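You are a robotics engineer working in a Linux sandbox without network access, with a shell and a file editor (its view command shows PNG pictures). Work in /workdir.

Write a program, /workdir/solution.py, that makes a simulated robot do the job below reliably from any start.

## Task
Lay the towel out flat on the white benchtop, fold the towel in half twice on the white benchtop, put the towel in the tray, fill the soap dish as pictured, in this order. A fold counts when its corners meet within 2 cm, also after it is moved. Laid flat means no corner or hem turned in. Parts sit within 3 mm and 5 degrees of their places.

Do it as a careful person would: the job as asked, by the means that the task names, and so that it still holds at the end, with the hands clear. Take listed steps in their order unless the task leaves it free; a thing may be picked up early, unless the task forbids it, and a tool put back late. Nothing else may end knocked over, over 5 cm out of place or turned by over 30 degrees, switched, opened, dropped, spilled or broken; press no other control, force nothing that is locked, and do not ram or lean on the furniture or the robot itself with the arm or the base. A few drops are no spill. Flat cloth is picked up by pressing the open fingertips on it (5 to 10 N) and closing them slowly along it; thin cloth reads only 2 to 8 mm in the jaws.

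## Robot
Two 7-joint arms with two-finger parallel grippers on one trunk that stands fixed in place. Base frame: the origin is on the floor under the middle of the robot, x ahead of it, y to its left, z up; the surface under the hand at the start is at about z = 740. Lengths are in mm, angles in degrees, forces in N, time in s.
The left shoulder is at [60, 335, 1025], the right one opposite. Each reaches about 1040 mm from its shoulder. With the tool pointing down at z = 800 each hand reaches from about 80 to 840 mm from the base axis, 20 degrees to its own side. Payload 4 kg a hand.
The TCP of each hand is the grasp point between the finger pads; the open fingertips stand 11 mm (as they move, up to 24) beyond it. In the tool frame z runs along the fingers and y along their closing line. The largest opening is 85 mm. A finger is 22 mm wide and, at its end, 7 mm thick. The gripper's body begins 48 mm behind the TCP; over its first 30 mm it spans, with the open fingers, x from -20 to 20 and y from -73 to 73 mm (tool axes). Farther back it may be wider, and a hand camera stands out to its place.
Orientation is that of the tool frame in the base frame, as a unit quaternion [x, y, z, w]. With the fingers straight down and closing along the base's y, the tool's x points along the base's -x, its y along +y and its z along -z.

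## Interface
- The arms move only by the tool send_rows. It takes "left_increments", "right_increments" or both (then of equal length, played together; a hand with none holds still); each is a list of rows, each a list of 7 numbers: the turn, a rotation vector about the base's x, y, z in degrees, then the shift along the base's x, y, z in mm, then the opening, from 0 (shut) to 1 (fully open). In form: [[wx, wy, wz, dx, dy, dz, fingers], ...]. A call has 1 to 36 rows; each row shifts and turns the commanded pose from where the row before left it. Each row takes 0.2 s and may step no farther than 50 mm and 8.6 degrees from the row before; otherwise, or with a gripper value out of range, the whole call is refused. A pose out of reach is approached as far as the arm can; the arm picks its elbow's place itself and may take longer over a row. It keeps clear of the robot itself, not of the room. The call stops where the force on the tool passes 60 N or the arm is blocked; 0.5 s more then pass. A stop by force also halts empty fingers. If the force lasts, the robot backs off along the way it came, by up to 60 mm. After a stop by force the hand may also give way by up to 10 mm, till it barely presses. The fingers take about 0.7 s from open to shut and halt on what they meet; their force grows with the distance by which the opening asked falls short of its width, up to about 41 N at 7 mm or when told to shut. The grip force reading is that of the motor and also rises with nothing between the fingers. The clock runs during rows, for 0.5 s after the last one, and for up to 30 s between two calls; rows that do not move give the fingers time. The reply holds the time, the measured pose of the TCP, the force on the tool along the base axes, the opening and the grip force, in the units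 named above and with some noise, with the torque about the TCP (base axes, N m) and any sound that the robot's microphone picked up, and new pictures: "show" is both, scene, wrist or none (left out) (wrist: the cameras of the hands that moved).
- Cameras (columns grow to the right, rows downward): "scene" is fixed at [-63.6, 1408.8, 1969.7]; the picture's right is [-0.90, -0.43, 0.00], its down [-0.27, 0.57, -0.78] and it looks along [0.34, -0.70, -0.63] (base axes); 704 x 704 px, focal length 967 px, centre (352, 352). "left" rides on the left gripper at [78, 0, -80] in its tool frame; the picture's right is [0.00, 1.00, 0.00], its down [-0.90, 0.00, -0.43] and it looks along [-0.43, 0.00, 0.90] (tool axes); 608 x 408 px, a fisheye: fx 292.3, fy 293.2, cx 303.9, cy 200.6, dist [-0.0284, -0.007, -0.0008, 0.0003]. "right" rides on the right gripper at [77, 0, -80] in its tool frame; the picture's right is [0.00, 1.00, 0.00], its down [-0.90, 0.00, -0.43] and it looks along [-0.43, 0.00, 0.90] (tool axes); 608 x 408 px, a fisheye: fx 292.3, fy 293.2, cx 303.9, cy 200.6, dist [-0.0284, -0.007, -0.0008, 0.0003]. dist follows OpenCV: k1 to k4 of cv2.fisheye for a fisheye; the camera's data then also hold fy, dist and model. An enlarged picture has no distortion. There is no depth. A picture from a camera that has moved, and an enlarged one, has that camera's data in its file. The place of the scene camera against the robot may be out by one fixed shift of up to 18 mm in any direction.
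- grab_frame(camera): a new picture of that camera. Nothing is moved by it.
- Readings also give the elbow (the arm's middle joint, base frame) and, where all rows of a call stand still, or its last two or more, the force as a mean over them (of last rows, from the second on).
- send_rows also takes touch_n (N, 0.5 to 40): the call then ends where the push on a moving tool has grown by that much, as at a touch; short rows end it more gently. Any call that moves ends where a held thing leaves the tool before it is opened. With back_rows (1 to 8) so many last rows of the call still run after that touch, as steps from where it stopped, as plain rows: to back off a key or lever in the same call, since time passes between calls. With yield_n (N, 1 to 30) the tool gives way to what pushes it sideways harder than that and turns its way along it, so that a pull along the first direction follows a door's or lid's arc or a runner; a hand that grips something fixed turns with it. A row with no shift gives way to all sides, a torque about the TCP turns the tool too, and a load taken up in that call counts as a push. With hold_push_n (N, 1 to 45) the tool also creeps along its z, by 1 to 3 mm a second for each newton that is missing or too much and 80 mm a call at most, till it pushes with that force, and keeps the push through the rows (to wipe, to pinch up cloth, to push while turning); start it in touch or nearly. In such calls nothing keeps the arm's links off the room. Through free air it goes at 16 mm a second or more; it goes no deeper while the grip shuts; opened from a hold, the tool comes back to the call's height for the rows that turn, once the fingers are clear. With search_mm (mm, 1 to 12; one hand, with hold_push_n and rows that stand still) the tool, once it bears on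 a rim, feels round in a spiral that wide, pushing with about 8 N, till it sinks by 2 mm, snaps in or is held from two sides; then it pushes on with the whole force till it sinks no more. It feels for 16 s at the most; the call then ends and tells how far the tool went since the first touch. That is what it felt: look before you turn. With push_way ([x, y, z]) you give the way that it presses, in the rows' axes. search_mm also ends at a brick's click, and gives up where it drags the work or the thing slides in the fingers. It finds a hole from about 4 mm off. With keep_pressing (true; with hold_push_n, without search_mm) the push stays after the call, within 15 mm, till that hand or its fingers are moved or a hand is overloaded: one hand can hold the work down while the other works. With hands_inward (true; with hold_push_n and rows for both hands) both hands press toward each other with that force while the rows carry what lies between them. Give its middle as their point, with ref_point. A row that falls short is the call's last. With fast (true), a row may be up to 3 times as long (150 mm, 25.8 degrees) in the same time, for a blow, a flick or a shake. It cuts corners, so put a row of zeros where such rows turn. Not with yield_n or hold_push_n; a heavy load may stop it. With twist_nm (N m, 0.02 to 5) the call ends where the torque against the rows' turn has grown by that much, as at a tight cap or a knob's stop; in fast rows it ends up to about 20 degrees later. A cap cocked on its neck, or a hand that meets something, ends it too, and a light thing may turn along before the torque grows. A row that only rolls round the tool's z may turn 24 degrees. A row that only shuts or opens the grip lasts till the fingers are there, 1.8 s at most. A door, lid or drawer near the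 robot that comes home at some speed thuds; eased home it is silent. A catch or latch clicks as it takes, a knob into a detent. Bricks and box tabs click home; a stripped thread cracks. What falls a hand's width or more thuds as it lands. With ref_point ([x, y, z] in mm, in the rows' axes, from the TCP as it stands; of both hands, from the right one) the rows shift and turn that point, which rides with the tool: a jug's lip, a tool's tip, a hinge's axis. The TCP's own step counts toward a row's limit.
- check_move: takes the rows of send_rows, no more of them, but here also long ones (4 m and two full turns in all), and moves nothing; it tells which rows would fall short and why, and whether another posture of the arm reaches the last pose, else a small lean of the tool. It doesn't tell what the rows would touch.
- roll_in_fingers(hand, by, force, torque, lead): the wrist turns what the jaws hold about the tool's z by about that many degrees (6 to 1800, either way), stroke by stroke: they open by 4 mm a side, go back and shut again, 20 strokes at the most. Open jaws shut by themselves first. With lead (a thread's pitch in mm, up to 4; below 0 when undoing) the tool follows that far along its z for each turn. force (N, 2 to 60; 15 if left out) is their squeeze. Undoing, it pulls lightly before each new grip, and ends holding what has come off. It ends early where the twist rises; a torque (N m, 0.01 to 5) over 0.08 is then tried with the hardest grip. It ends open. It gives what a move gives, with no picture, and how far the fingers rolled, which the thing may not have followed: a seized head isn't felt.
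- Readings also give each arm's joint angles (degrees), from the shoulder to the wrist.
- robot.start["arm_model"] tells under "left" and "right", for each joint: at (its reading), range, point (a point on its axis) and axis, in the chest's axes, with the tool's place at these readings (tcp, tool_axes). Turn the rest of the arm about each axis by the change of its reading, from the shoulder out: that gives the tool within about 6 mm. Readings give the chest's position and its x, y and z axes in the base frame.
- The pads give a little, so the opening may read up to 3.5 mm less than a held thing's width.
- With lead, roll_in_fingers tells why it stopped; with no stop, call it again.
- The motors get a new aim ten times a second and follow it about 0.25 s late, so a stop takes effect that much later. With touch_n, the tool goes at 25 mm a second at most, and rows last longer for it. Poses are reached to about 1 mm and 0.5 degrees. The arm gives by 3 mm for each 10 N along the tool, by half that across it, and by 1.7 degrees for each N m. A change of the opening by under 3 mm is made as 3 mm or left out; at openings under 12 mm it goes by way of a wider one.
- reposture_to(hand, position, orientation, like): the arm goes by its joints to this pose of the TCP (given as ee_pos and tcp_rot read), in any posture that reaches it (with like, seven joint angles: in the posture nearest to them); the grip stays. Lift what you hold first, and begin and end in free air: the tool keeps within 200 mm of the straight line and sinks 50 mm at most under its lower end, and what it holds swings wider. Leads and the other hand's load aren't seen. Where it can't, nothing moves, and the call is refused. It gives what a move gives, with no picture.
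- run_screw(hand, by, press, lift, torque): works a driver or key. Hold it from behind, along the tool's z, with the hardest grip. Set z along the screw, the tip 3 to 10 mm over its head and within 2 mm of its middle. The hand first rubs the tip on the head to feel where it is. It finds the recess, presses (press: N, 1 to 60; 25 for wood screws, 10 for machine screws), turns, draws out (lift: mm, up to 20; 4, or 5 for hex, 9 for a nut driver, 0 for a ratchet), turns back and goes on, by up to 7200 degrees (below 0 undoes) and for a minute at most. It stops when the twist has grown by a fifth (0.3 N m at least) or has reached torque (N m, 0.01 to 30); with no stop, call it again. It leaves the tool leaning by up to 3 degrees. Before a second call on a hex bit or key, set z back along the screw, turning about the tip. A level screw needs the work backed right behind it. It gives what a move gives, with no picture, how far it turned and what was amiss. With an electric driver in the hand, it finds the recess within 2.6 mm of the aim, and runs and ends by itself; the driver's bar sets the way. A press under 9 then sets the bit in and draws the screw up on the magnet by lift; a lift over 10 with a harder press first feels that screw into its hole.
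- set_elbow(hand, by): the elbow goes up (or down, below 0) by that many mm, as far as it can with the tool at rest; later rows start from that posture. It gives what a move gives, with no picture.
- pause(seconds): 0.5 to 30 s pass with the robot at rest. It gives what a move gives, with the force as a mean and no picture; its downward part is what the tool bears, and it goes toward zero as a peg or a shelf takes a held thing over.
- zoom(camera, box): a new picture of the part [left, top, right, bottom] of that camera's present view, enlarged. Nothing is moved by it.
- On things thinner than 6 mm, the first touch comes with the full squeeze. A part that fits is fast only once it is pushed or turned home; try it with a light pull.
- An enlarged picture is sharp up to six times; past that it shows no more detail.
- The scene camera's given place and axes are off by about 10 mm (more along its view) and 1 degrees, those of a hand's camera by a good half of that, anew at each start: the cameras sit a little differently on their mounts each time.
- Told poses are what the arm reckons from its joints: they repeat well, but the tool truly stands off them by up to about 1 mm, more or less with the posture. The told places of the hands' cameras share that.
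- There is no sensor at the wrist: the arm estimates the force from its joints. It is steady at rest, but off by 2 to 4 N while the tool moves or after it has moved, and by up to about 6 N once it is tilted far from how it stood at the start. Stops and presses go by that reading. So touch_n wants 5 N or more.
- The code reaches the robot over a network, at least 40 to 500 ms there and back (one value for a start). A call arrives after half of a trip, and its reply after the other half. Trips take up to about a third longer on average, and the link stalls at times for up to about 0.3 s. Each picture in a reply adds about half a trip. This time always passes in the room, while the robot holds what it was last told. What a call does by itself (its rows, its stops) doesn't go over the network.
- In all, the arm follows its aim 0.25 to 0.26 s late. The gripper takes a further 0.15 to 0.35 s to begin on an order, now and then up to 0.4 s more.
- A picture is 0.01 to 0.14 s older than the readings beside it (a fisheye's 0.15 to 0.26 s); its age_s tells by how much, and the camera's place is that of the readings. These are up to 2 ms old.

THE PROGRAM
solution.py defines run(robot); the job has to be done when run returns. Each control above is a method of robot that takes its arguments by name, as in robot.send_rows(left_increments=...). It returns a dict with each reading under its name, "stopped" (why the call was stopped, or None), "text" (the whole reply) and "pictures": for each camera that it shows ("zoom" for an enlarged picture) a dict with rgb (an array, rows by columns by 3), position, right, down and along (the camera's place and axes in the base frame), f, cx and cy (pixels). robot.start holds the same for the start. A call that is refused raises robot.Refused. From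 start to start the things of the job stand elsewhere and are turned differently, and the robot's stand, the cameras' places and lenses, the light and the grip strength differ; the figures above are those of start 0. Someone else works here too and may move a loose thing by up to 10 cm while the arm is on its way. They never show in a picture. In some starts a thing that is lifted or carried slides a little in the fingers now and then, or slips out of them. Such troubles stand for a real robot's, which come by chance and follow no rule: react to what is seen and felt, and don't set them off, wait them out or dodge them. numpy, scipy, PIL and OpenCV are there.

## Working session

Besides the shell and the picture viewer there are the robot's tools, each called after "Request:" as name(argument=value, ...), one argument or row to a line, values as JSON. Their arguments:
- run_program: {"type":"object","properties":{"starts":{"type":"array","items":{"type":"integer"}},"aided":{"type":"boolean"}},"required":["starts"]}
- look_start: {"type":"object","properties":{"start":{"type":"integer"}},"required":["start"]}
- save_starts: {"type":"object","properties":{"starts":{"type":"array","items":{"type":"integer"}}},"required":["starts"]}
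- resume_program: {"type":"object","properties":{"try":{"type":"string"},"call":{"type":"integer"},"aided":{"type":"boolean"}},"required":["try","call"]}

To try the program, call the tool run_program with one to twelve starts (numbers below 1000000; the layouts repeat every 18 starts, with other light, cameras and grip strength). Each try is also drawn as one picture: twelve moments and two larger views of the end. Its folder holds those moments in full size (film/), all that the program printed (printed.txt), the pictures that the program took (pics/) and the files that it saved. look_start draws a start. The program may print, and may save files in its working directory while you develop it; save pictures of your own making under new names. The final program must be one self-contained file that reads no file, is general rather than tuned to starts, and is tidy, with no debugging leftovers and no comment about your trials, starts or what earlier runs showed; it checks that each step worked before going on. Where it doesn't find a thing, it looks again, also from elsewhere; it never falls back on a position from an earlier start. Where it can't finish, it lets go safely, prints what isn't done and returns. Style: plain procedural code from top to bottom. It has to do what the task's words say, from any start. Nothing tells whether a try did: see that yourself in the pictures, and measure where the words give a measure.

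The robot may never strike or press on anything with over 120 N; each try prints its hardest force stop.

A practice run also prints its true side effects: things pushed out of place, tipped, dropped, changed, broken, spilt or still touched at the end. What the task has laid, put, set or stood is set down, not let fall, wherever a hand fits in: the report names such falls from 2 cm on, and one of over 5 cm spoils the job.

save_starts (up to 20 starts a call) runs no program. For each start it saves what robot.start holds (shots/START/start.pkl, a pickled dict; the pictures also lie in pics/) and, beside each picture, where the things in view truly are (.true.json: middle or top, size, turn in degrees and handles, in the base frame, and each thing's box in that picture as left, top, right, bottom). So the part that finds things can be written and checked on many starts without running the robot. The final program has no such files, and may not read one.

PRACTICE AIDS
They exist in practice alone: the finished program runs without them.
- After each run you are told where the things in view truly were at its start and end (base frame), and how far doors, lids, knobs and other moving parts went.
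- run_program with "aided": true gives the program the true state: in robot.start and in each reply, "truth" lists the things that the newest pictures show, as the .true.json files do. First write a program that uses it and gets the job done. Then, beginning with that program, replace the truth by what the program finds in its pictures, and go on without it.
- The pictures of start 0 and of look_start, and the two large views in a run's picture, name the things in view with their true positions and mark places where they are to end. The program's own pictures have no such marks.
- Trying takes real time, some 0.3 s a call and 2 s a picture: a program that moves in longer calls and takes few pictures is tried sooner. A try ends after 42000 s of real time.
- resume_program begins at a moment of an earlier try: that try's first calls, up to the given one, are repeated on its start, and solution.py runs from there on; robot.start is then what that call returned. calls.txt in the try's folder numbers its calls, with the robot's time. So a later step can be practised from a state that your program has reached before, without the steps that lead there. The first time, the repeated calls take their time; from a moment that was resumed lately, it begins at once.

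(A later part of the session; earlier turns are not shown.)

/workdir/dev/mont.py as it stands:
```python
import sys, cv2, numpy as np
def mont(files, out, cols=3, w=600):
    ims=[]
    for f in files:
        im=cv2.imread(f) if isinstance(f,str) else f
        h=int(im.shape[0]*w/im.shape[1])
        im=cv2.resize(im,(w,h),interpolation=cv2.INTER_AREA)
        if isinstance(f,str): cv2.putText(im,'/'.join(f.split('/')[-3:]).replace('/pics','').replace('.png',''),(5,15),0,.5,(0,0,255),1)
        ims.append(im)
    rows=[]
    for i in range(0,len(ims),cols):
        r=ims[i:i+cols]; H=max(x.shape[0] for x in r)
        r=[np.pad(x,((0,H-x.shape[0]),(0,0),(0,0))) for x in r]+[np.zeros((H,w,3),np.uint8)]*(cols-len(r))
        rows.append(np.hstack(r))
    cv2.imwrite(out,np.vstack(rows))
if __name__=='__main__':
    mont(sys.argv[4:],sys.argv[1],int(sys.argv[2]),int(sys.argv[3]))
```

View /workdir/view/m.png

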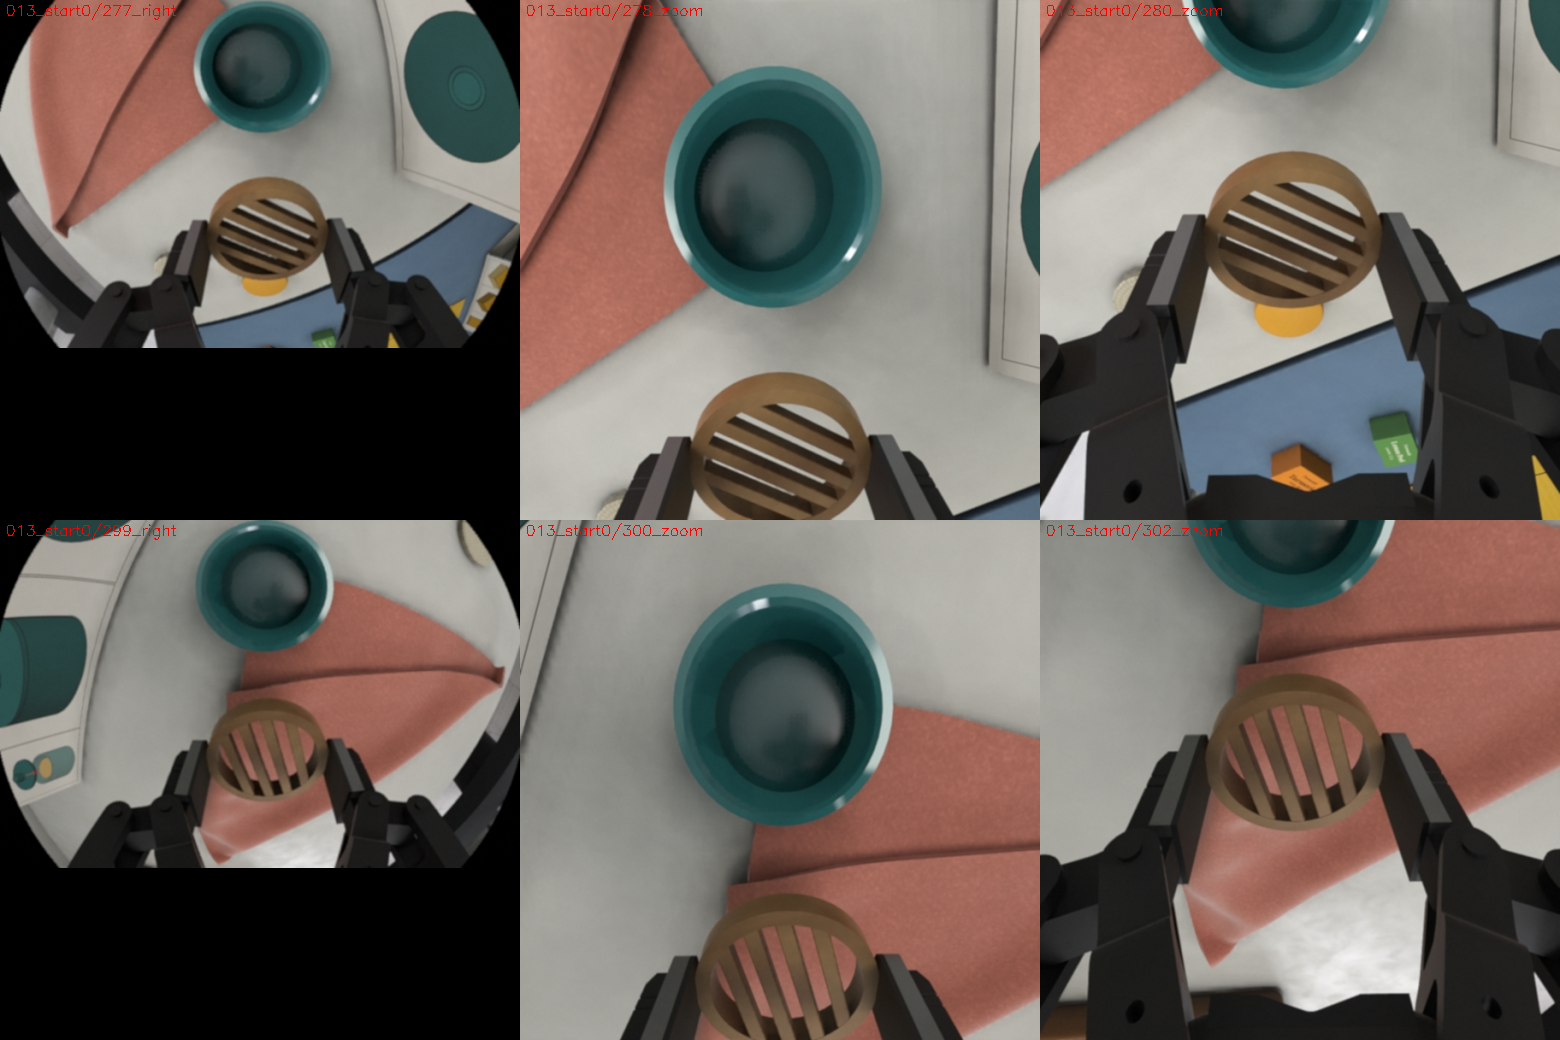

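```bash
cd /workdir; cat dev/sheet.py dev/flat.sh; for s in 0 3 5; do echo "=== $s"; grep "VIEW\|> untangle\|> spread\|> draw_out\|lay_by_two\|!!\|pinch" runs/013_start$s/log.txt | sed -e 's/ F([^)]*)//g' -e 's/true ((.*)) //' -e 's/pinch ({.*-> None/pinch/' -e 's/\(> [a-z_]*\).*/\1/' | cut -c1-150 | head -48; done > view/t.txt; grep -v "pinch\|draw_out" view/t.txt | cut -c1-130; python dev/mont.py view/m.png 6 270 $(ls runs/013_start0/v*.jpg | head -12) $(ls runs/013_start3/v*.jpg | head -12) $(ls runs/013_start5/v*.jpg | head -12)
```

```text
import sys, glob, cv2, numpy as np
run=sys.argv[1]; ks=sys.argv[2].split(','); w=int(sys.argv[3]) if len(sys.argv)>3 else 250; n=int(sys.argv[4]) if len(sys.argv)>4 else 8
rows=[]
for k in ks:
    ims=[cv2.imread(f) for f in sorted(glob.glob(f'runs/{run}_start{k}/v*.jpg'))]
    out=[]
    for i,im in enumerate(ims):
        im=im[90:,50:-20].copy(); im=cv2.resize(im,(w,int(im.shape[0]*w/im.shape[1])),interpolation=cv2.INTER_AREA); cv2.putText(im,f's{k} v{i}',(3,14),0,.5,(0,0,255),2); out.append(im)
    if not out: continue
    while len(out)%n: out.append(np.zeros_like(out[0]))
    for i in range(0,len(out),n): rows.append(np.hstack([cv2.resize(o,out[0].shape[1::-1]) for o in out[i:i+n]]))
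cv2.imwrite('view/m.png',np.vstack(rows))
for k in $2; do echo -n "s$k "; sed '/fold_lengthwise/,$d' runs/$1_start$k/log.txt | grep -E "VIEW|> (spread|untangle|draw_out|put_towel)|!!|is_flat|lay_by_two" | sed -E 's/^ *([0-9.]+) #[0-9]+ //; s/VIEW /v/; s/size.*gap ([0-9.]+) true.*\)\) ([01]\.[0-9]+) .*/\2/; s/> (spread|untangle|draw_out|put_towel_down).*/\1/; s/is_flat.*-> (\w+).*/\1/; s/lay_by_two.*-> ([0-9]+) .* (w[0-9.]+) .* (w[0-9.]+) .*/[\1 \2 \3]/; s/\) L\(.*//; s/Mishap\(.the //' | grep -v -E "False|lay_flat|untangle" | cut -c1-70 | tr '\n' ';'; echo; done
=== 0
 122.5 #49 VIEW 0 size (186,239) gap 52.3 0.28 ()
 122.5 #49 > untangle
 155.4 #58 VIEW 1 size (119,418) gap 64.3 0.27 ()
 191.5 #69 VIEW 2 size (197,426) gap 95.0 0.42 (((579,-45.3),0.10))
 228.3 #80 VIEW 3 size (189,493) gap 114 0.49 (((477,-3.4),0.93),((615,-93.0),0.88))
 254.1 #87 lay_by_two (240,(-1.00,0.00),470,380) -> 
 261.5 #91 VIEW 4 size (174,372) gap 79.7 0.33 (((397,-138),0.11),((555,68.1),0.92))
 275.4 #96 VIEW 5 size (177,431) gap 105 0.36 (((397,-138),0.12),((555,68.7),0.91),((454,236),0.13))
 275.4 #96 > untangle
 308.5 #105 VIEW 6 size (184,443) gap 92.2 0.46 (((606,-3.3),0.92))
 356.7 #117 VIEW 7 size (185,266) gap 64.3 0.30 (((610,6.0),0.17),((604,173),0.31))
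 356.7 #117 > untangle
 391.1 #126 VIEW 8 size (201,472) gap 140 0.43 (((637,177),0.84))
 417.2 #133 lay_by_two (240,(-1.00,0.00),470,380) -> 
 424.5 #137 VIEW 9 size (237,350) gap 95.5 0.52 (((593,-78.9),0.88),((624,65.7),0.90),((403,165),0.11))
 424.5 #137 > spread
 450.6 #144 lay_by_two (286,(1.00,0.00),355,440) -> 
 462.6 #149 VIEW 10 size (235,465) gap 163 0.50 (((716,-207),0.73))
 462.6 #149 > untangle
 497.7 #158 VIEW 11 size (182,497) gap 121 0.44 ()
 522.5 #165 lay_by_two (240,(-1.00,0.00),470,380) -> 
 530.7 #169 VIEW 12 size (215,468) gap 133 0.54 (((617,-106),0.88))
 530.7 #169 > spread
 556.6 #176 lay_by_two (286,(1.00,0.00),355,440) -> 
    t = lay_flat(); print('FLAT', VIEWS[0])
 620.9 #204 !! insert_part Mishap('the grid did not go into the dish') L(329,580,341) w85.2 R(704,-228,53.9) w58.4 (-32.7,7.5,11.9
 659.4 #221 !! insert_part Mishap('the grid did not go into the dish') L(329,580,341) w85.2 R(704,-228,53.4) w58.4 (-32.7,7.5,11.9
 689.0 #233 !! insert_part Mishap('the grid is not in the fingers') L(329,580,341) w85.2 R(685,-212,84.0) w52.4 (-32.7,7.5,11.9,90
 722.5 #248 !! insert_part Mishap('the grid did not go into the dish') L(329,580,341) w85.2 R(705,-227,53.3) w58.0 (-32.7,7.5,11.9
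 760.5 #265 !! insert_part Mishap('the grid did not go into the dish') L(329,580,341) w85.2 R(702,-223,55.5) w58.4 (-32.7,7.5,11.9
=== 3
 123.5 #58 VIEW 0 size (182,253) gap 53.2 0.27 ()
 123.5 #58 > untangle
 152.0 #67 VIEW 1 size (137,246) gap 56.2 0.18 ()
 168.5 #74 !! carry Mishap('the left hand did not get there: stopped in row 3 (left hand): the held thing left the tool; the comma
 176.8 #78 VIEW 2 size (150,259) gap 47.5 0.20 (((392,106),0.46),((480,41.4),0.15))
 176.8 #78 > untangle
 206.5 #87 VIEW 3 size (164,407) gap 81.6 0.33 ()
 237.9 #98 VIEW 4 size (122,445) gap 69.7 0.32 (((618,-115),0.65))
 269.8 #109 VIEW 5 size (142,420) gap 45.1 0.35 (((540,-99.1),0.82))
 313.7 #121 VIEW 6 size (168,232) gap 59.2 0.23 (((597,-150),0.68),((542,40.0),0.61),((439,40.9),0.75))
 313.7 #121 > untangle
 343.4 #130 VIEW 7 size (160,383) gap 70.8 0.29 ()
 376.1 #141 VIEW 8 size (170,425) gap 91.5 0.39 (((417,128),0.43),((619,-109),0.87))
 408.4 #152 VIEW 9 size (187,443) gap 77.1 0.37 (((613,-53.8),0.74))
 429.7 #159 lay_by_two (240,(-1.00,0.00),470,380) -> 
 436.6 #163 VIEW 10 size (270,331) gap 153 0.47 (((664,-226),0.80))
 436.6 #163 > spread
 459.6 #170 lay_by_two (286,(1.00,0.00),355,440) -> 
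 470.0 #175 VIEW 11 size (299,411) gap 87.6 0.84 (((415,-273),0.82),((699,-341),0.76),((713,62.8),0.20))
 470.0 #175 > untangle
 499.4 #184 VIEW 12 size (167,486) gap 103 0.39 (((454,-129),0.54))
 520.4 #191 lay_by_two (240,(-1.00,0.00),470,380) -> 
 526.9 #195 VIEW 13 size (153,429) gap 70.4 0.37 (((394,-154),0.82),((461,-391),0.19))
    t = lay_flat(); print('FLAT', VIEWS[0])
=== 5
  53.0 #23 !! pick_part Mishap('the dish is not in the fingers') L(330,580,340) w85.3 R(548,-282,22.6) w65.1 (-55.2,8.3,-14.4,89.5
 119.3 #58 VIEW 0 size (188,242) gap 56.9 0.28 ()
 119.3 #58 > untangle
 149.2 #67 VIEW 1 size (213,479) gap 125 0.50 (((421,-167),0.89))
 170.7 #74 lay_by_two (240,(-1.00,0.00),470,380) -> 
 178.0 #78 VIEW 2 size (230,361) gap 113 0.48 (((498,-0.36),0.94))
 183.1 #80 > spread
 207.5 #89 lay_by_two (286,(1.00,0.00),355,440) -> 
 218.1 #94 VIEW 3 size (332,343) gap 135 0.69 (((231,-307),0.13),((564,-46.6),0.87))
 218.1 #94 > untangle
 249.0 #103 VIEW 4 size (175,499) gap 68.1 0.52 (((337,-167),0.86))
 270.8 #110 lay_by_two (240,(-1.00,0.00),470,380) -> 
 278.1 #114 VIEW 5 size (226,460) gap 138 0.56 (((485,-166),0.89),((465,-53.0),0.56),((271,98.3),0.35))
 278.1 #114 > spread
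 293.7 #120 !! carry Mishap('the left hand did not get there: out of reach') L(317,11.7,438) w4.3 R(321,-301,436) w4.1 (17.4,20.8,
 323.3 #127 VIEW 6 size (99.6,427) gap 25.9 0.31 (((276,-341),0.58))
 323.3 #127 > untangle
 352.5 #136 VIEW 7 size (134,467) gap 63.0 0.34 ()
 374.4 #143 lay_by_two (240,(-1.00,0.00),470,380) -> 
 381.1 #147 VIEW 8 size (217,401) gap 101 0.48 (((352,-347),0.85),((492,6.4),0.84))
 386.3 #149 > spread
 408.9 #157 lay_by_two (286,(1.00,0.00),355,340) -> 
 418.9 #162 VIEW 9 size (302,400) gap 17.9 0.98 (((265,-333),0.92),((560,-301),0.87),((546,75.9),0.23),((254,66.9),0.92))
 439.3 #172 !! carry_crease Mishap('the left hand did not get there: out of reach') L(427,48.7,77.1) w3.5 R(431,-306,80.4) w4.1 (4
```

View /workdir/view/m.png

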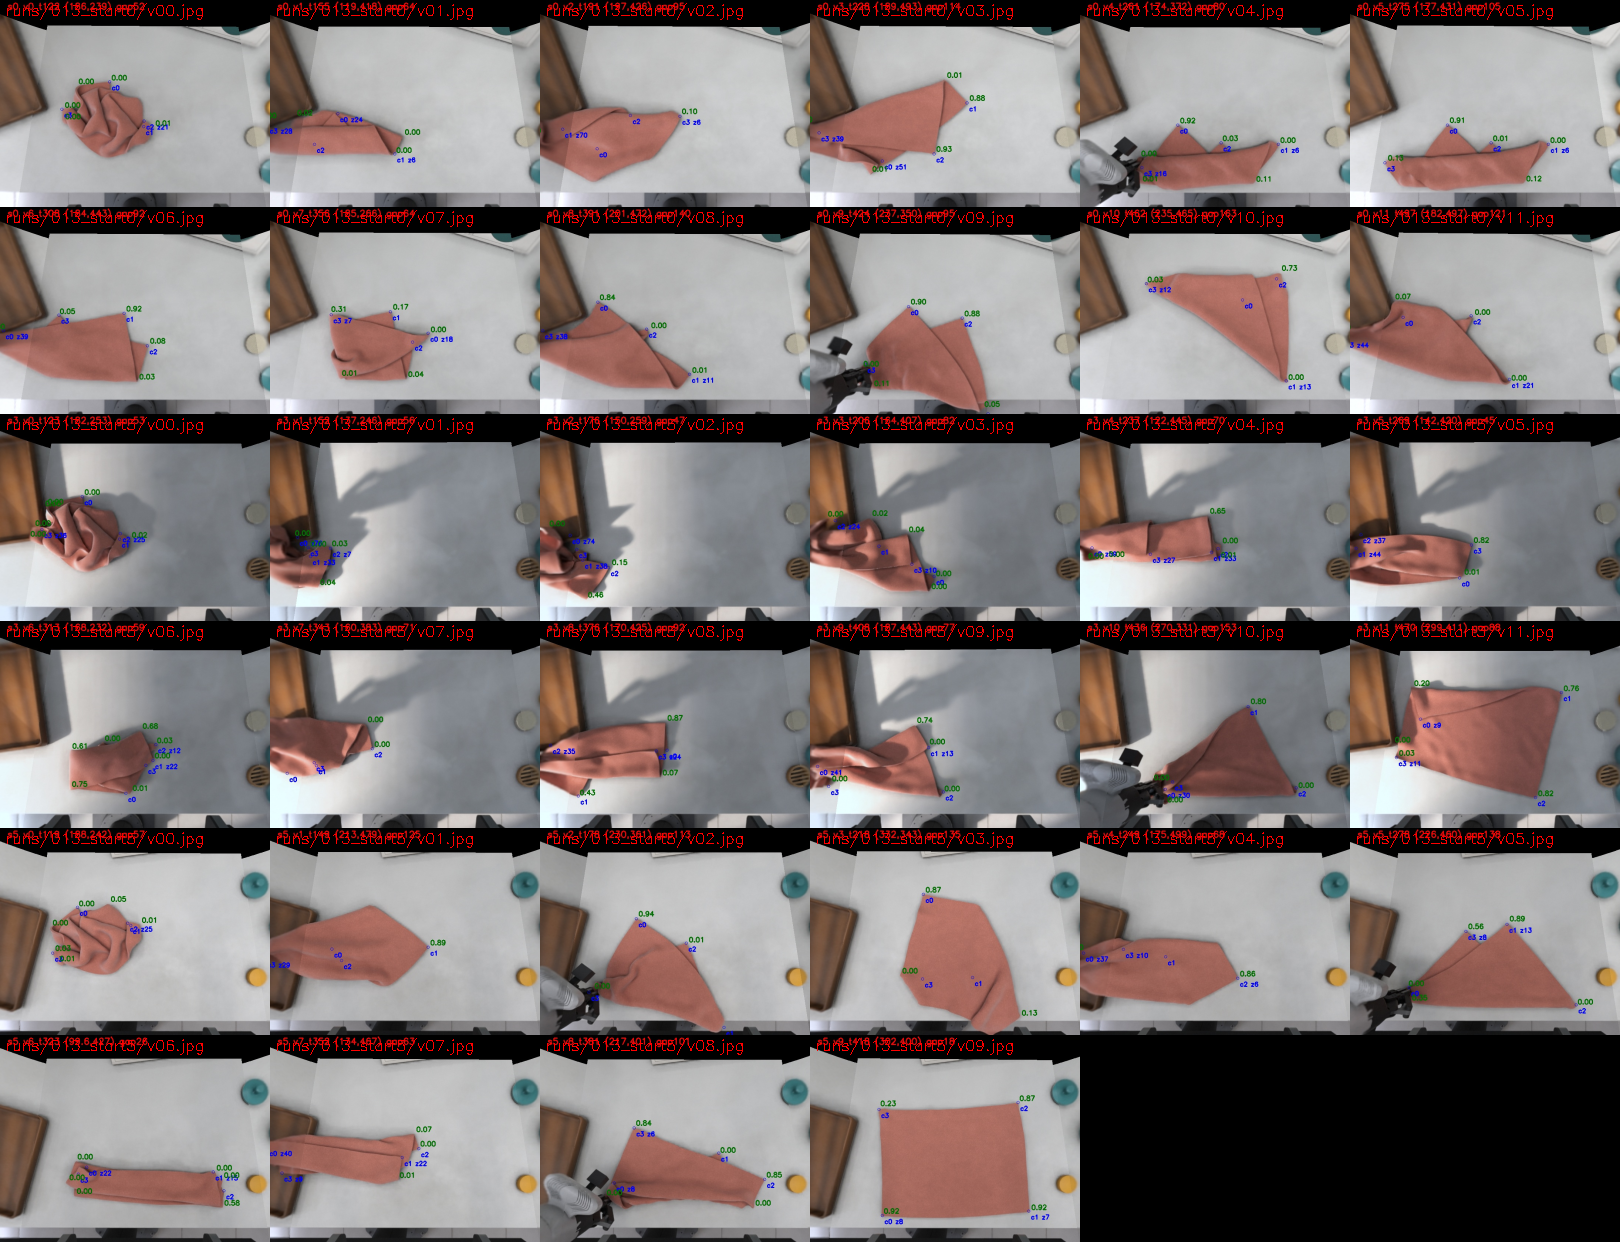

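```bash
cd /workdir; grep -h "!!.*out of reach" runs/01[0-3]*/log.txt | sed -e 's/ F([^)]*)//g' -e "s/Mishap('the//" | grep -v crease | cut -c1-250 | head -12; grep -n "114 > spread" -A6 runs/013_start5/log.txt | cut -c1-420; grep -h "SNAP" runs/024_start11/log.txt | sed -e 's/ F([^)]*)//g' | cut -c1-330
```

```text
 420.2 #162 !! carry  left hand did not get there: out of reach') L(388,-331,436) w4.0 R(600,-354,436) w4.4 (43.1,35.3,-31.6,47.9,6.4,61.3,23.6) (4.4,30.2,53.1,54.7,-56.4,108,116)
 210.1 #86 !! carry  right hand did not get there: out of reach') L(330,580,340) w85.3 R(393,-128,504) w4.9 (-47.6,7.8,-5.5,89.9,0.90,82.3,42.1) (30.9,15.2,-0.30,47.0,0.20,118,-6.1)
 259.1 #98 !! carry  right hand did not get there: out of reach') L(330,580,340) w85.3 R(393,-127,502) w7.3 (-47.5,7.8,-5.4,89.8,0.90,82.3,42.1) (29.8,15.2,-2.10,47.2,0.50,117,0.10)
 390.3 #149 !! release  left hand did not get there: out of reach') L(510,337,65.0) w40.4 R(331,-580,341) w85.2 (-18.9,38.1,-26.8,102,23.0,45.0,54.1) (-22.4,7.6,24.0,90.4,-3.0,82.6,46.7)
 345.1 #143 !! release  left hand did not get there: out of reach') L(507,-67.8,57.9) w39.5 R(330,-580,340) w85.0 (30.6,53.2,-22.3,69.2,19.9,60.9,-54.2) (-32.6,7.2,12.3,90.6,-1.70,82.0,45.2)
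 180.4 #74 !! carry  left hand did not get there: out of reach') L(282,168,18.4) w2.4 R(288,-271,26.1) w3.2 (20.7,29.8,-20.4,137,35.5,17.9,-31.0) (23.6,24.3,12.1,145,-24.1,12.3,-35.0)
 153.9 #65 !! carry  left hand did not get there: out of reach') L(283,105,18.1) w6.5 R(286,-363,26.5) w3.5 (26.5,33.1,-24.8,130,34.9,23.4,-45.1) (-14.0,24.3,-6.9,145,14.7,11.2,-53.6)
 217.3 #88 !! carry  left hand did not get there: out of reach') L(283,87.0,18.7) w4.3 R(286,-344,26.5) w2.7 (34.6,32.5,-17.5,127,25.2,23.4,-53.7) (-20.9,25.9,-22.4,145,43.7,14.2,-24.6)
 293.7 #120 !! carry  left hand did not get there: out of reach') L(317,11.7,438) w4.3 R(321,-301,436) w4.1 (17.4,20.8,-55.9,60.4,17.6,106,-15.1) (19.1,7.4,5.4,73.7,7.1,117,-2.60)
 532.2 #242 !! pick_part  right hand did not get there: out of reach') L(330,580,340) w85.3 R(807,-311,112) w36.5 (-30.9,7.5,14.1,90.2,-1.80,82.6,45.0) (1.90,76.2,20.0,2.30,-19.6,96.4,-91.0)
 546.7 #249 !! pick_part  right hand did not get there: out of reach') L(330,580,340) w85.3 R(806,-314,112) w36.5 (-30.9,7.5,14.1,90.2,-1.80,82.6,45.0) (1.80,76.2,28.7,2.30,-28.3,96.8,-90.7)
 560.8 #256 !! pick_part  right hand did not get there: out of reach') L(330,580,340) w85.3 R(807,-311,112) w36.5 (-30.9,7.5,14.1,90.2,-1.80,82.6,45.0) (2.10,76.2,29.6,2.20,-29.2,96.7,-90.9)
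57: 278.1 #114 > spread ({right:{point:(485,-166) inward:(-1.00,0.08) sure:0.89 square:True}},{left:(301,104) right:(485,-166)})
58- 285.6 #117 pinch ({right:((459,-156),220,36.0,(-9.6,11.5))},25) -> None L(300,105,9.2) w4.3 F(0,0,2) R(452,-146,3.7) w7.3 F(0,-1,7)
59- 289.7 #118 carry  -> False L(395,10.0,438) w4.3 F(0,0,0) R(392,-267,436) w3.5 F(-1,0,0)
60- 293.7 #120 !! carry Mishap('the left hand did not get there: out of reach') L(317,11.7,438) w4.3 F(2,-6,0) R(321,-301,436) w4.1 F(-1,4,0) (17.4,20.8,-55.9,60.4,17.6,106,-15.1) (19.1,7.4,5.4,73.7,7.1,117,-2.60)
61- 293.7 #120 > put_towel_down ()
62- 313.2 #122 > release ((left,right))
63- 323.3 #127 VIEW 6 size (99.6,427) gap 25.9 true ((386,26.0,762),(373,-316,755),(322,-345,743),(367,49.0,743)) 0.31 (((276,-341),0.58))
 347.8 #8 SNAP 0 pinched ((560,-237,743),(541,132,742),(559,120,744),(562,-238,749)) L(449,112,9.9) w8.0 R(551,117,5.9) w6.8
 351.5 #10 SNAP 0 top ((560,-237,743),(540,-42.0,884),(559,-52.0,893),(563,-237,749)) 0.28 L(447,-53.7,156) w7.2 R(550,-54.5,155) w6.4 (78.7,32.4,28.4,98.6,15.1,39.3,-65.6) (3.6,44.3,-26.4,72.9,-2.70,66.1,-20.4)
 356.0 #12 SNAP 1 end ((566,-236,743),(537,-173,770),(559,-188,769),(568,-237,749)) 0.26 L(449,-191,24.1) w7.6 R(551,-192,28.7) w6.0 (79.1,61.0,24.6,66.8,10.3,52.5,-70.7) (-39.0,79.7,-45.0,77.0,-14.5,63.2,29.7)
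 359.1 #14 SNAP 2 open ((566,-236,743),(547,-209,793),(564,-223,788),(568,-237,749)) 0.26 L(447,-191,26.5) w38.0 R(551,-193,42.4) w38.4 (79.3,60.9,24.6,66.9,10.3,52.7,-70.7) (-39.2,78.4,-45.3,77.5,-15.0,63.7,28.9)
 362.2 #16 SNAP 3 free ((566,-236,743),(555,-221,766),(567,-234,759),(568,-237,749)) 0.26 L(419,-201,94.1) w38.0 R(560,-247,82.2) w38.4 (82.1,55.1,24.9,65.3,10.7,60.2,-70.2) (-42.2,75.2,-45.0,72.2,-14.8,73.2,27.1)
```

```bash
cd /workdir; sed -n '/^FOLD/,/^def fold_across/p' dev/d_towel_013.py; for s in 1 2 4 7 9 10 11 15; do echo "s$s"; sed -n '/> fold_lengthwise/,/> fold_across/p' runs/013_start$s/log.txt | grep "VIEW\|lay_crease\|pinch" | sed -e 's/ F([^)]*)//g' -e 's/pinch (.*-> None/pinch/' | cut -c1-190; done
```

```text
FOLD = dict(first=28.0, second=36.0, inset=17.0, inset2=15.0, bias1=3.0, bias2=3.0, stretch=4.0, tilt=0.0,
            third=44.0, deep=34.0, slide=1.0, scoop=0.0, drag=40.0)


def carry_crease(stations, step=30.0):
    """Move both hands as one with the crease they hold. A station is its middle, its heading and its least tilt.

    The hands tilt about the crease, toward the robot, as far as they must to reach.
    """
    middle, bearing, poses = S['crease']
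    paths = {hand: [] for hand in HANDS}
    for place, goal, least in stations:
        spin = Rotation.from_euler('z', goal - bearing, degrees=True)
        for tilt in np.arange(least, 70):
            turn = Rotation.from_rotvec(vec(*along(goal), 0) * -tilt, degrees=True) * spin
            new = {hand: (place + [0, 0, BENCH] + turn.apply(position - middle), turn * rotation, None)
                   for hand, (position, rotation) in poses.items()}
            if abs(goal - 90) > 45 or all(within_reach(h, p, r.apply([0, 0, 1])) for h, (p, r, _) in new.items()):
                break
        for hand in HANDS:
            paths[hand].append(new[hand])
    move(paths, step)
    check_holds(HANDS)


def take_crease(stretch):
    """Note how the hands hold a crease, a little further apart than now. Gives its middle and heading."""
    left, right = tip_of('left'), tip_of('right')
    middle, way = (left + right) / 2, unit((left - right)[:2])
    bearing = 90 + wrap(heading(way) - 90)
    poses = {hand: (pose(hand)[0] + vec(*way, 0) * SIDE[hand] * stretch / 2, pose(hand)[1]) for hand in HANDS}
    S['crease'] = middle + [0, 0, BENCH], bearing, poses
    return middle[:2], bearing


def lay_crease(end, bearing, hang, drag, last, floor=0.0):
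    """Lay down what hangs from the crease, drawing it toward the robot till the crease lies at end, and let go."""
    way = along(bearing - 90)
    carry_crease([(vec(*(end + way * (hang + drag)), floor + hang + 55), bearing, 0)], 35)
    carry_crease([(vec(*(end + way * back), floor + height), bearing, FOLD['tilt'] * (1 - height / (hang + 5)))
                  for back, height in laying_curve(hang, drag, last)], 25)
    move({hand: [(pose(hand)[0] + vec(*(-way * 12), 20 * np.sin(np.radians(FOLD['tilt']))), None, 40)] for hand in HANDS}, rows=5, rest=1)
    shift(HANDS, vec(*(-way * 8), 60), step=20)
    shift(['left'], vec(0, 120, 30))


def line_ends(towel, through, way, inset):
    """Where a line through the towel comes within inset of its outline, by hand; way points to the left hand."""
    steps = np.arange(0, 260.0)
    return {hand: through + SIDE[hand] * way * (max(s for s in steps if cv2.pointPolygonTest(
        towel['outline'], tuple(map(float, through + SIDE[hand] * way * s)), False) > 0 or s == 0) - inset)
            for hand in HANDS}


def fold_lengthwise(towel):
    """Pinch both ends of the long middle line, so that the halves hang together, and lay them down."""
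    a, b, c, d = (corner['point'] for corner in four_corners(towel))
    way = unit(a + d - b - c) * np.sign((a + d - b - c)[1])
    places = line_ends(towel, (a + b + c + d) / 4 - across(way) * FOLD['bias1'], way, FOLD['inset'])
    pinch({hand: (places[hand], yaw_to_close(hand, places[hand], across(way), 90 - heading(way)), FOLD['first'], vec(0, 0))
           for hand in HANDS})
    middle, bearing = take_crease(0)
    carry_crease([(vec(*middle, SHORT / 2 + 30), bearing, 0)], 20)
    lay_crease(vec(max(S['edge'] + 35, min(S['edge'] + 130, 425)), work_middle()[1]), 90, SHORT / 2 - 12, 40, 7)


def fold_across(towel):
s1
 312.2 #114 pinch L(612,24.9,3.4) w3.2 R(606,-329,4.4) w7.2
 312.2 #115 SNAP 0 pinch ((741,46.0,743),(743,-350,743),(470,-353,743),(474,44.0,747)) 0.95
    lay_crease(vec(max(S['edge'] + 35, min(S['edge'] + 130, 425)), work_middle()[1]), 90, SHORT / 2 - 12, 40, 7)
  File "solution.py", line 1059, in lay_crease
s2
 268.6 #110 pinch L(482,49.5,3.1) w8.8 R(486,-301,3.2) w8.0
 268.6 #111 SNAP 0 pinch ((603,79.0,743),(623,-318,743),(351,-327,743),(343,68.0,746)) 0.94
 280.7 #121 SNAP 4 lay_crease ((548,67.0,764),(559,-328,743),(532,-337,743),(525,52.0,743)) 0.48
 287.6 #124 VIEW 5 size (153,418) gap 21.0 true ((548,67.0,764),(559,-328,743),(532,-337,743),(525,52.0,743)) 0.48 (((417,-332),0.62),((549,77.2),0.86),((418,61.8),0.46))
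s4
s7
 293.4 #110 pinch L(560,184,3.1) w4.1 R(566,-164,3.0) w4.3
 293.4 #111 SNAP 0 pinch ((693,205,743),(695,-189,743),(431,-192,743),(427,205,746)) 0.93
 307.2 #121 SNAP 4 lay_crease ((555,196,747),(562,-197,749),(560,-198,743),(548,198,743)) 0.51
 314.3 #124 VIEW 6 size (161,401) gap 12.9 true ((555,196,747),(562,-197,749),(560,-198,743),(548,198,743)) 0.51 (((413,-195),0.83),((564,-202),0.73),((554,198),0.80),((405,194),0.86))
s9
 335.2 #137 pinch L(535,202,4.0) w14.5 R(531,-155,4.2) w11.2
 335.2 #138 SNAP 0 pinch ((666,222,743),(667,-176,743),(392,-172,743),(396,224,745)) 0.96
 348.3 #148 SNAP 4 lay_crease ((557,233,750),(566,-162,749),(562,-166,745),(558,227,743)) 0.51
 355.5 #151 VIEW 5 size (159,401) gap 16.5 true ((557,233,750),(566,-162,749),(562,-166,745),(558,227,743)) 0.51 (((416,-169),0.55),((565,-167),0.88),((558,233),0.83),((419,232),0.79))
s10
 313.1 #132 pinch L(509,127,3.8) w4.2 R(513,-224,4.1) w4.2
 313.1 #133 SNAP 0 pinch ((642,148,743),(645,-246,744),(380,-249,744),(376,145,743)) 0.93
    lay_crease(vec(max(S['edge'] + 35, min(S['edge'] + 130, 425)), work_middle()[1]), 90, SHORT / 2 - 12, 40, 7)
  File "solution.py", line 1059, in lay_crease
s11
 305.7 #108 pinch L(510,139,4.0) w3.6 R(509,-210,4.0) w4.0
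 305.7 #109 SNAP 0 pinch ((375,-234,743),(377,162,744),(642,164,743),(643,-233,743)) 0.94
 322.2 #119 SNAP 4 lay_crease ((557,-240,743),(553,154,743),(560,152,746),(560,-241,749)) 0.50
 330.3 #122 VIEW 5 size (160,400) gap 13.9 true ((557,-240,743),(553,154,743),(560,152,746),(560,-241,749)) 0.50 (((413,-239),0.75),((560,-244),0.90),((562,156),0.74),((414,151),0.84))
s15
 240.3 #88 pinch L(517,225,3.8) w4.0 R(518,-130,4.3) w4.4
 240.3 #89 SNAP 0 pinch ((651,238,743),(649,-155,743),(386,-150,749),(384,245,743)) 0.93
    lay_crease(vec(max(S['edge'] + 35, min(S['edge'] + 130, 425)), work_middle()[1]), 90, SHORT / 2 - 12, 40, 7)
  File "solution.py", line 1059, in lay_crease
```

```bash
cd /workdir; sed -n '/> fold_lengthwise/,/> fold_across/p' runs/013_start2/log.txt | grep "SNAP" | sed -e 's/ F([^)]*)//g' | cut -c1-190; python dev/mont.py view/m.png 4 400 runs/013_start2/v04.jpg runs/013_start2/s0[0-4].jpg runs/013_start2/v05.jpg runs/013_start9/v05.jpg
```

```text
 268.6 #111 SNAP 0 pinch ((603,79.0,743),(623,-318,743),(351,-327,743),(343,68.0,746)) 0.94
 271.1 #113 SNAP 1 carry_crease ((461,75.0,799),(483,-318,784),(449,-327,783),(435,65.0,775)) 0.19
 272.6 #115 SNAP 2 carry_crease ((598,65.0,814),(620,-329,800),(578,-337,796),(590,55.0,786)) 0.18
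 276.1 #117 SNAP 3 carry_crease ((547,67.0,761),(559,-329,743),(530,-337,743),(526,51.0,743)) 0.47
 280.7 #121 SNAP 4 lay_crease ((548,67.0,764),(559,-328,743),(532,-337,743),(525,52.0,743)) 0.48
```

View /workdir/view/m.png

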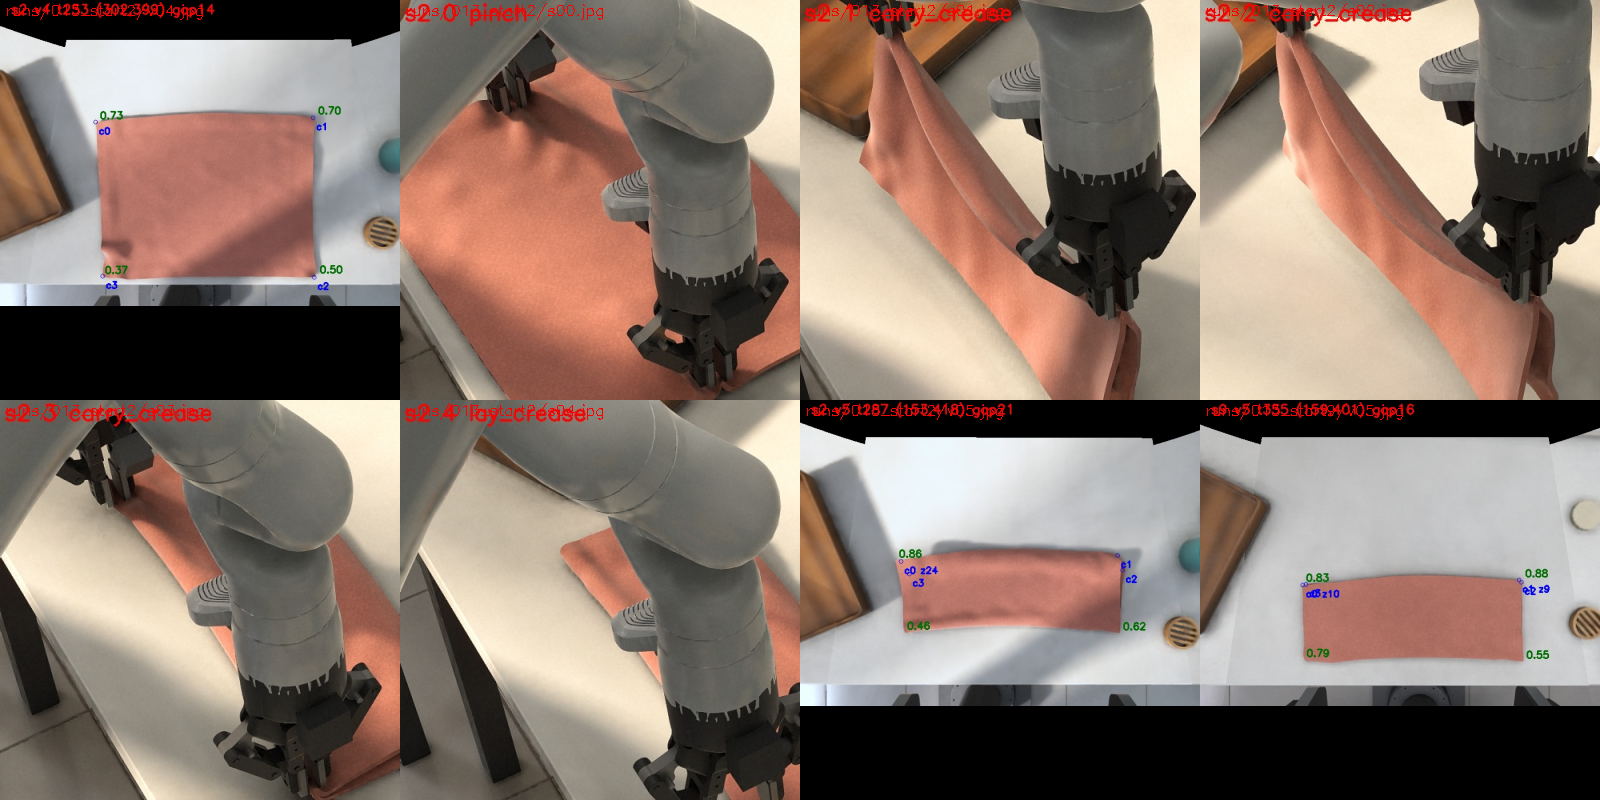

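```bash
cd /workdir; for s in 1 2 4 5 7 8 9 10 11 15; do echo "s$s"; sed -n '/> fold_lengthwise/,/> fold_across/p' runs/013_start$s/log.txt | grep "#.* pinch (\|#.* carry_crease \|!!" | sed -e 's/ F([^)]*)//g' -e 's/pinch (.*-> None/pinch/' | cut -c1-150 | grep -v "SNAP" ; sed -n '/> fold_lengthwise/,/> fold_across/p' runs/013_start$s/log.txt | grep "SNAP 1" | cut -c1-150;  done; sed -n '/> fold_lengthwise/,/> fold_across/p' runs/013_start9/log.txt | cut -c1-250; grep -h "fold_len" -A8 runs/01[01]*/log.txt | grep "pinch (\|VIEW" | sed -e 's/ F([^)]*)//g' -e 's/pinch (.*-> None/pinch/' | cut -c1-150 | head -30
```

```text
s1
 312.2 #114 pinch L(612,24.9,3.4) w3.2 R(606,-329,4.4) w7.2
 315.2 #117 carry_crease  -> None L(610,25.4,174) w3.2 R(604,-329,176) w4.8
 316.6 #119 carry_crease  -> None L(635,16.7,191) w3.2 R(635,-338,192) w4.8
 323.5 #120 !! carry_crease Mishap('the left hand did not get there: out of reach') L(474,17.0,27.1) w2.4 R(477,-338,31.1) w4.8 (84.2,49.5,39.5,122,-4
 315.2 #117 SNAP 1 carry_crease ((606,45.0,781),(603,-350,779),(597,-356,779),(593,39.0,780)) 0.13
s2
 268.6 #110 pinch L(482,49.5,3.1) w8.8 R(486,-301,3.2) w8.0
 271.1 #113 carry_crease  -> None L(482,50.5,176) w8.4 R(485,-302,177) w8.0
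 272.6 #115 carry_crease  -> None L(603,38.0,193) w8.4 R(603,-313,193) w8.0
 276.1 #117 carry_crease  -> None L(425,37.5,7.5) w8.4 R(424,-313,7.9) w8.0
 271.1 #113 SNAP 1 carry_crease ((461,75.0,799),(483,-318,784),(449,-327,783),(435,65.0,775)) 0.19
s4
s5
 431.4 #166 pinch L(405,47.3,3.4) w3.5 R(414,-306,3.4) w4.3
 434.0 #169 carry_crease  -> None L(404,48.3,176) w3.5 R(414,-306,178) w4.3
 435.9 #171 carry_crease  -> None L(532,47.4,193) w3.5 R(532,-306,193) w4.3
 439.3 #172 !! carry_crease Mishap('the left hand did not get there: out of reach') L(427,48.7,77.1) w3.5 R(431,-306,80.4) w4.1 (45.4,31.8,-14.8,126,8
 434.0 #169 SNAP 1 carry_crease ((394,68.0,781),(408,-326,783),(418,-325,783),(404,71.0,782)) 0.10
s7
 293.4 #110 pinch L(560,184,3.1) w4.1 R(566,-164,3.0) w4.3
 296.9 #113 carry_crease  -> None L(558,184,175) w4.1 R(564,-165,175) w4.1
 298.3 #115 carry_crease  -> None L(603,175,193) w4.1 R(603,-173,193) w4.1
 302.2 #117 carry_crease  -> None L(425,174,8.1) w4.1 R(425,-172,7.9) w4.1
 296.9 #113 SNAP 1 carry_crease ((567,202,782),(572,-190,782),(559,-190,780),(534,204,784)) 0.13
s8
 272.8 #115 pinch L(560,116,3.5) w3.6 R(564,-235,4.0) w4.0
 275.5 #118 carry_crease  -> None L(559,115,176) w3.6 R(564,-236,176) w4.0
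 276.9 #120 carry_crease  -> None L(603,117,192) w3.6 R(603,-234,194) w4.0
 282.7 #121 !! carry_crease Mishap('the left hand did not get there: out of reach') L(442,116,25.2) w3.6 R(445,-235,30.8) w3.6 (48.9,41.8,-3.1,139,128
 332.9 #150 !! insert_part Mishap('the loofah is not in the fingers') L(330,581,340) w85.1 R(420,-361,19.2) w50.8 (-28.5,7.5,16.7,90.4,-1.80,82.3,45.4
 275.5 #118 SNAP 1 carry_crease ((578,129,781),(582,-257,783),(569,-257,781),(565,130,780)) 0.12
s9
 335.2 #137 pinch L(535,202,4.0) w14.5 R(531,-155,4.2) w11.2
 337.9 #140 carry_crease  -> None L(535,202,178) w6.8 R(532,-155,179) w4.1
 339.7 #142 carry_crease  -> None L(603,210,193) w6.5 R(602,-147,193) w4.1
 343.4 #144 carry_crease  -> None L(424,209,7.7) w6.8 R(427,-147,10.3) w4.4
 337.9 #140 SNAP 1 carry_crease ((538,226,789),(549,-170,780),(539,-174,779),(518,220,783)) 0.12
s10
 313.1 #132 pinch L(509,127,3.8) w4.2 R(513,-224,4.1) w4.2
 315.8 #135 carry_crease  -> None L(508,129,177) w4.2 R(511,-224,177) w4.2
 317.1 #137 carry_crease  -> None L(603,126,192) w4.2 R(603,-224,193) w4.2
 324.6 #138 !! carry_crease Mishap('the left hand did not get there: out of reach') L(442,127,26.7) w3.4 R(444,-225,29.6) w4.2 (15.3,55.7,-49.6,140,11
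 315.8 #135 SNAP 1 carry_crease ((511,144,783),(514,-246,783),(488,-245,784),(490,146,784)) 0.14
s11
 305.7 #108 pinch L(510,139,4.0) w3.6 R(509,-210,4.0) w4.0
 309.8 #111 carry_crease  -> None L(509,140,177) w3.6 R(508,-211,176) w4.0
 311.9 #113 carry_crease  -> None L(603,132,192) w3.6 R(603,-216,193) w4.0
 316.3 #115 carry_crease  -> None L(425,132,8.1) w3.6 R(425,-216,8.2) w4.0
 309.8 #111 SNAP 1 carry_crease ((510,-233,780),(506,160,784),(514,163,784),(515,-232,782)) 0.12
s15
 240.3 #88 pinch L(517,225,3.8) w4.0 R(518,-130,4.3) w4.4
 244.1 #91 carry_crease  -> None L(516,225,175) w4.0 R(518,-131,178) w4.4
 246.1 #93 carry_crease  -> None L(603,220,193) w4.0 R(604,-135,193) w4.4
 253.6 #94 !! carry_crease Mishap('the left hand did not get there: out of reach') L(444,220,30.0) w4.0 R(441,-134,26.8) w3.6 (55.9,39.0,41.8,145,27.8
 346.3 #144 !! insert_part Mishap('the soap did not go into the dish') L(330,580,340) w85.2 R(379,-370,48.7) w47.6 (-6.8,8.5,42.7,91.1,-5.5,82.7,50.1)
 244.1 #91 SNAP 1 carry_crease ((521,237,779),(526,-153,784),(499,-148,785),(511,243,779)) 0.12
 320.8 #133 > fold_lengthwise ({middle:(532,22.5) way:(0.00,1.00) size:(297,400) gap:12.0})
 328.5 #137 STOP stopped in row 4 (left hand): the held thing left the tool; the commanded pose is now the measured one
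 335.2 #137 pinch ({left:((534,202),89.6,28.0,(0.00,0.00)) right:((531,-156),270,28.0,(0.00,0.00))}) -> None L(535,202,4.0) w14.5 F(1,0,1) R(531,-155,4.2) w11.2 F(1,0,1)
 335.2 #138 SNAP 0 pinch ((666,222,743),(667,-176,743),(392,-172,743),(396,224,745)) 0.96
 337.9 #140 SNAP 1 carry_crease ((538,226,789),(549,-170,780),(539,-174,779),(518,220,783)) 0.12
 337.9 #140 carry_crease  -> None L(535,202,178) w6.8 F(1,0,0) R(532,-155,179) w4.1 F(0,0,-1)
 339.7 #142 SNAP 2 carry_crease ((611,234,804),(623,-162,794),(614,-165,793),(586,228,797)) 0.12
 339.7 #142 carry_crease  -> None L(603,210,193) w6.5 F(0,0,0) R(602,-147,193) w4.1 F(-2,0,-2)
 343.4 #144 SNAP 3 carry_crease ((555,234,750),(563,-164,749),(560,-168,745),(557,228,743)) 0.50
 343.4 #144 carry_crease  -> None L(424,209,7.7) w6.8 F(1,0,2) R(427,-147,10.3) w4.4 F(0,-1,6)
 348.3 #148 SNAP 4 lay_crease ((557,233,750),(566,-162,749),(562,-166,745),(558,227,743)) 0.51
 355.5 #151 VIEW 5 size (159,401) gap 16.5 true ((557,233,750),(566,-162,749),(562,-166,745),(558,227,743)) 0.51 (((416,-169),0.55),((565,-167),0.88),((558,233),0.83),((419,232),0.79))
 355.5 #151 > fold_across ({middle:(496,32.7) way:(0.01,-1.00) size:(159,401) gap:16.5})
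 286.3 #106 pinch L(507,135,3.7) w4.0 R(531,-216,3.6) w4.4
 286.3 #107 SNAP 0 pinch ((639,158,747),(663,-233,743),(399,-247,743),(372,149,743)) 0.92
 292.2 #117 pinch L(480,18.9,3.7) w5.6 R(482,-346,2.59) w5.9
 292.2 #118 SNAP 0 pinch ((614,-359,743),(596,38.0,747),(345,34.0,743),(347,-361,743)) 0.92
 284.6 #124 pinch L(505,16.1,3.0) w4.4 R(522,-337,3.6) w4.4
 284.6 #125 SNAP 0 pinch ((636,36.0,743),(649,-359,743),(394,-364,745),(374,31.0,743)) 0.92
 239.5 #88 pinch L(516,230,2.79) w6.0 R(510,-123,3.3) w6.0
 239.5 #89 SNAP 0 pinch ((648,249,743),(638,-148,743),(378,-144,743),(386,254,743)) 0.94
 578.0 #200 pinch L(407,126,3.3) w6.0 R(412,-224,2.59) w6.0
 578.0 #201 SNAP 0 pinch ((537,152,743),(539,-243,743),(283,-250,743),(278,147,743)) 0.93
 588.8 #187 pinch L(514,8.7,3.5) w3.9 R(519,-346,3.5) w5.7
 588.8 #188 SNAP 0 pinch ((654,-358,743),(646,35.0,743),(381,27.0,743),(384,-368,743)) 0.94
 310.4 #110 pinch L(464,96.2,3.0) w4.0 R(457,-256,2.89) w6.4
 310.4 #111 SNAP 0 pinch ((347,123,743),(329,-274,749),(588,-284,743),(603,112,743)) 0.92
 333.0 #131 pinch L(424,59.4,3.7) w4.1 R(406,-296,3.6) w4.3
 333.0 #132 SNAP 0 pinch ((293,84.0,751),(271,-310,743),(540,-318,743),(560,74.0,743)) 0.93
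 223.9 #88 pinch L(558,179,2.54) w4.1 R(584,-180,2.54) w4.1
 223.9 #89 SNAP 0 pinch ((689,200,743),(712,-197,743),(457,-207,750),(426,188,743)) 0.93
 441.1 #178 pinch L(556,202,2.74) w4.1 R(566,-149,2.84) w4.1
 441.1 #179 SNAP 0 pinch ((437,-178,743),(425,219,748),(686,225,743),(698,-169,747)) 0.93
```

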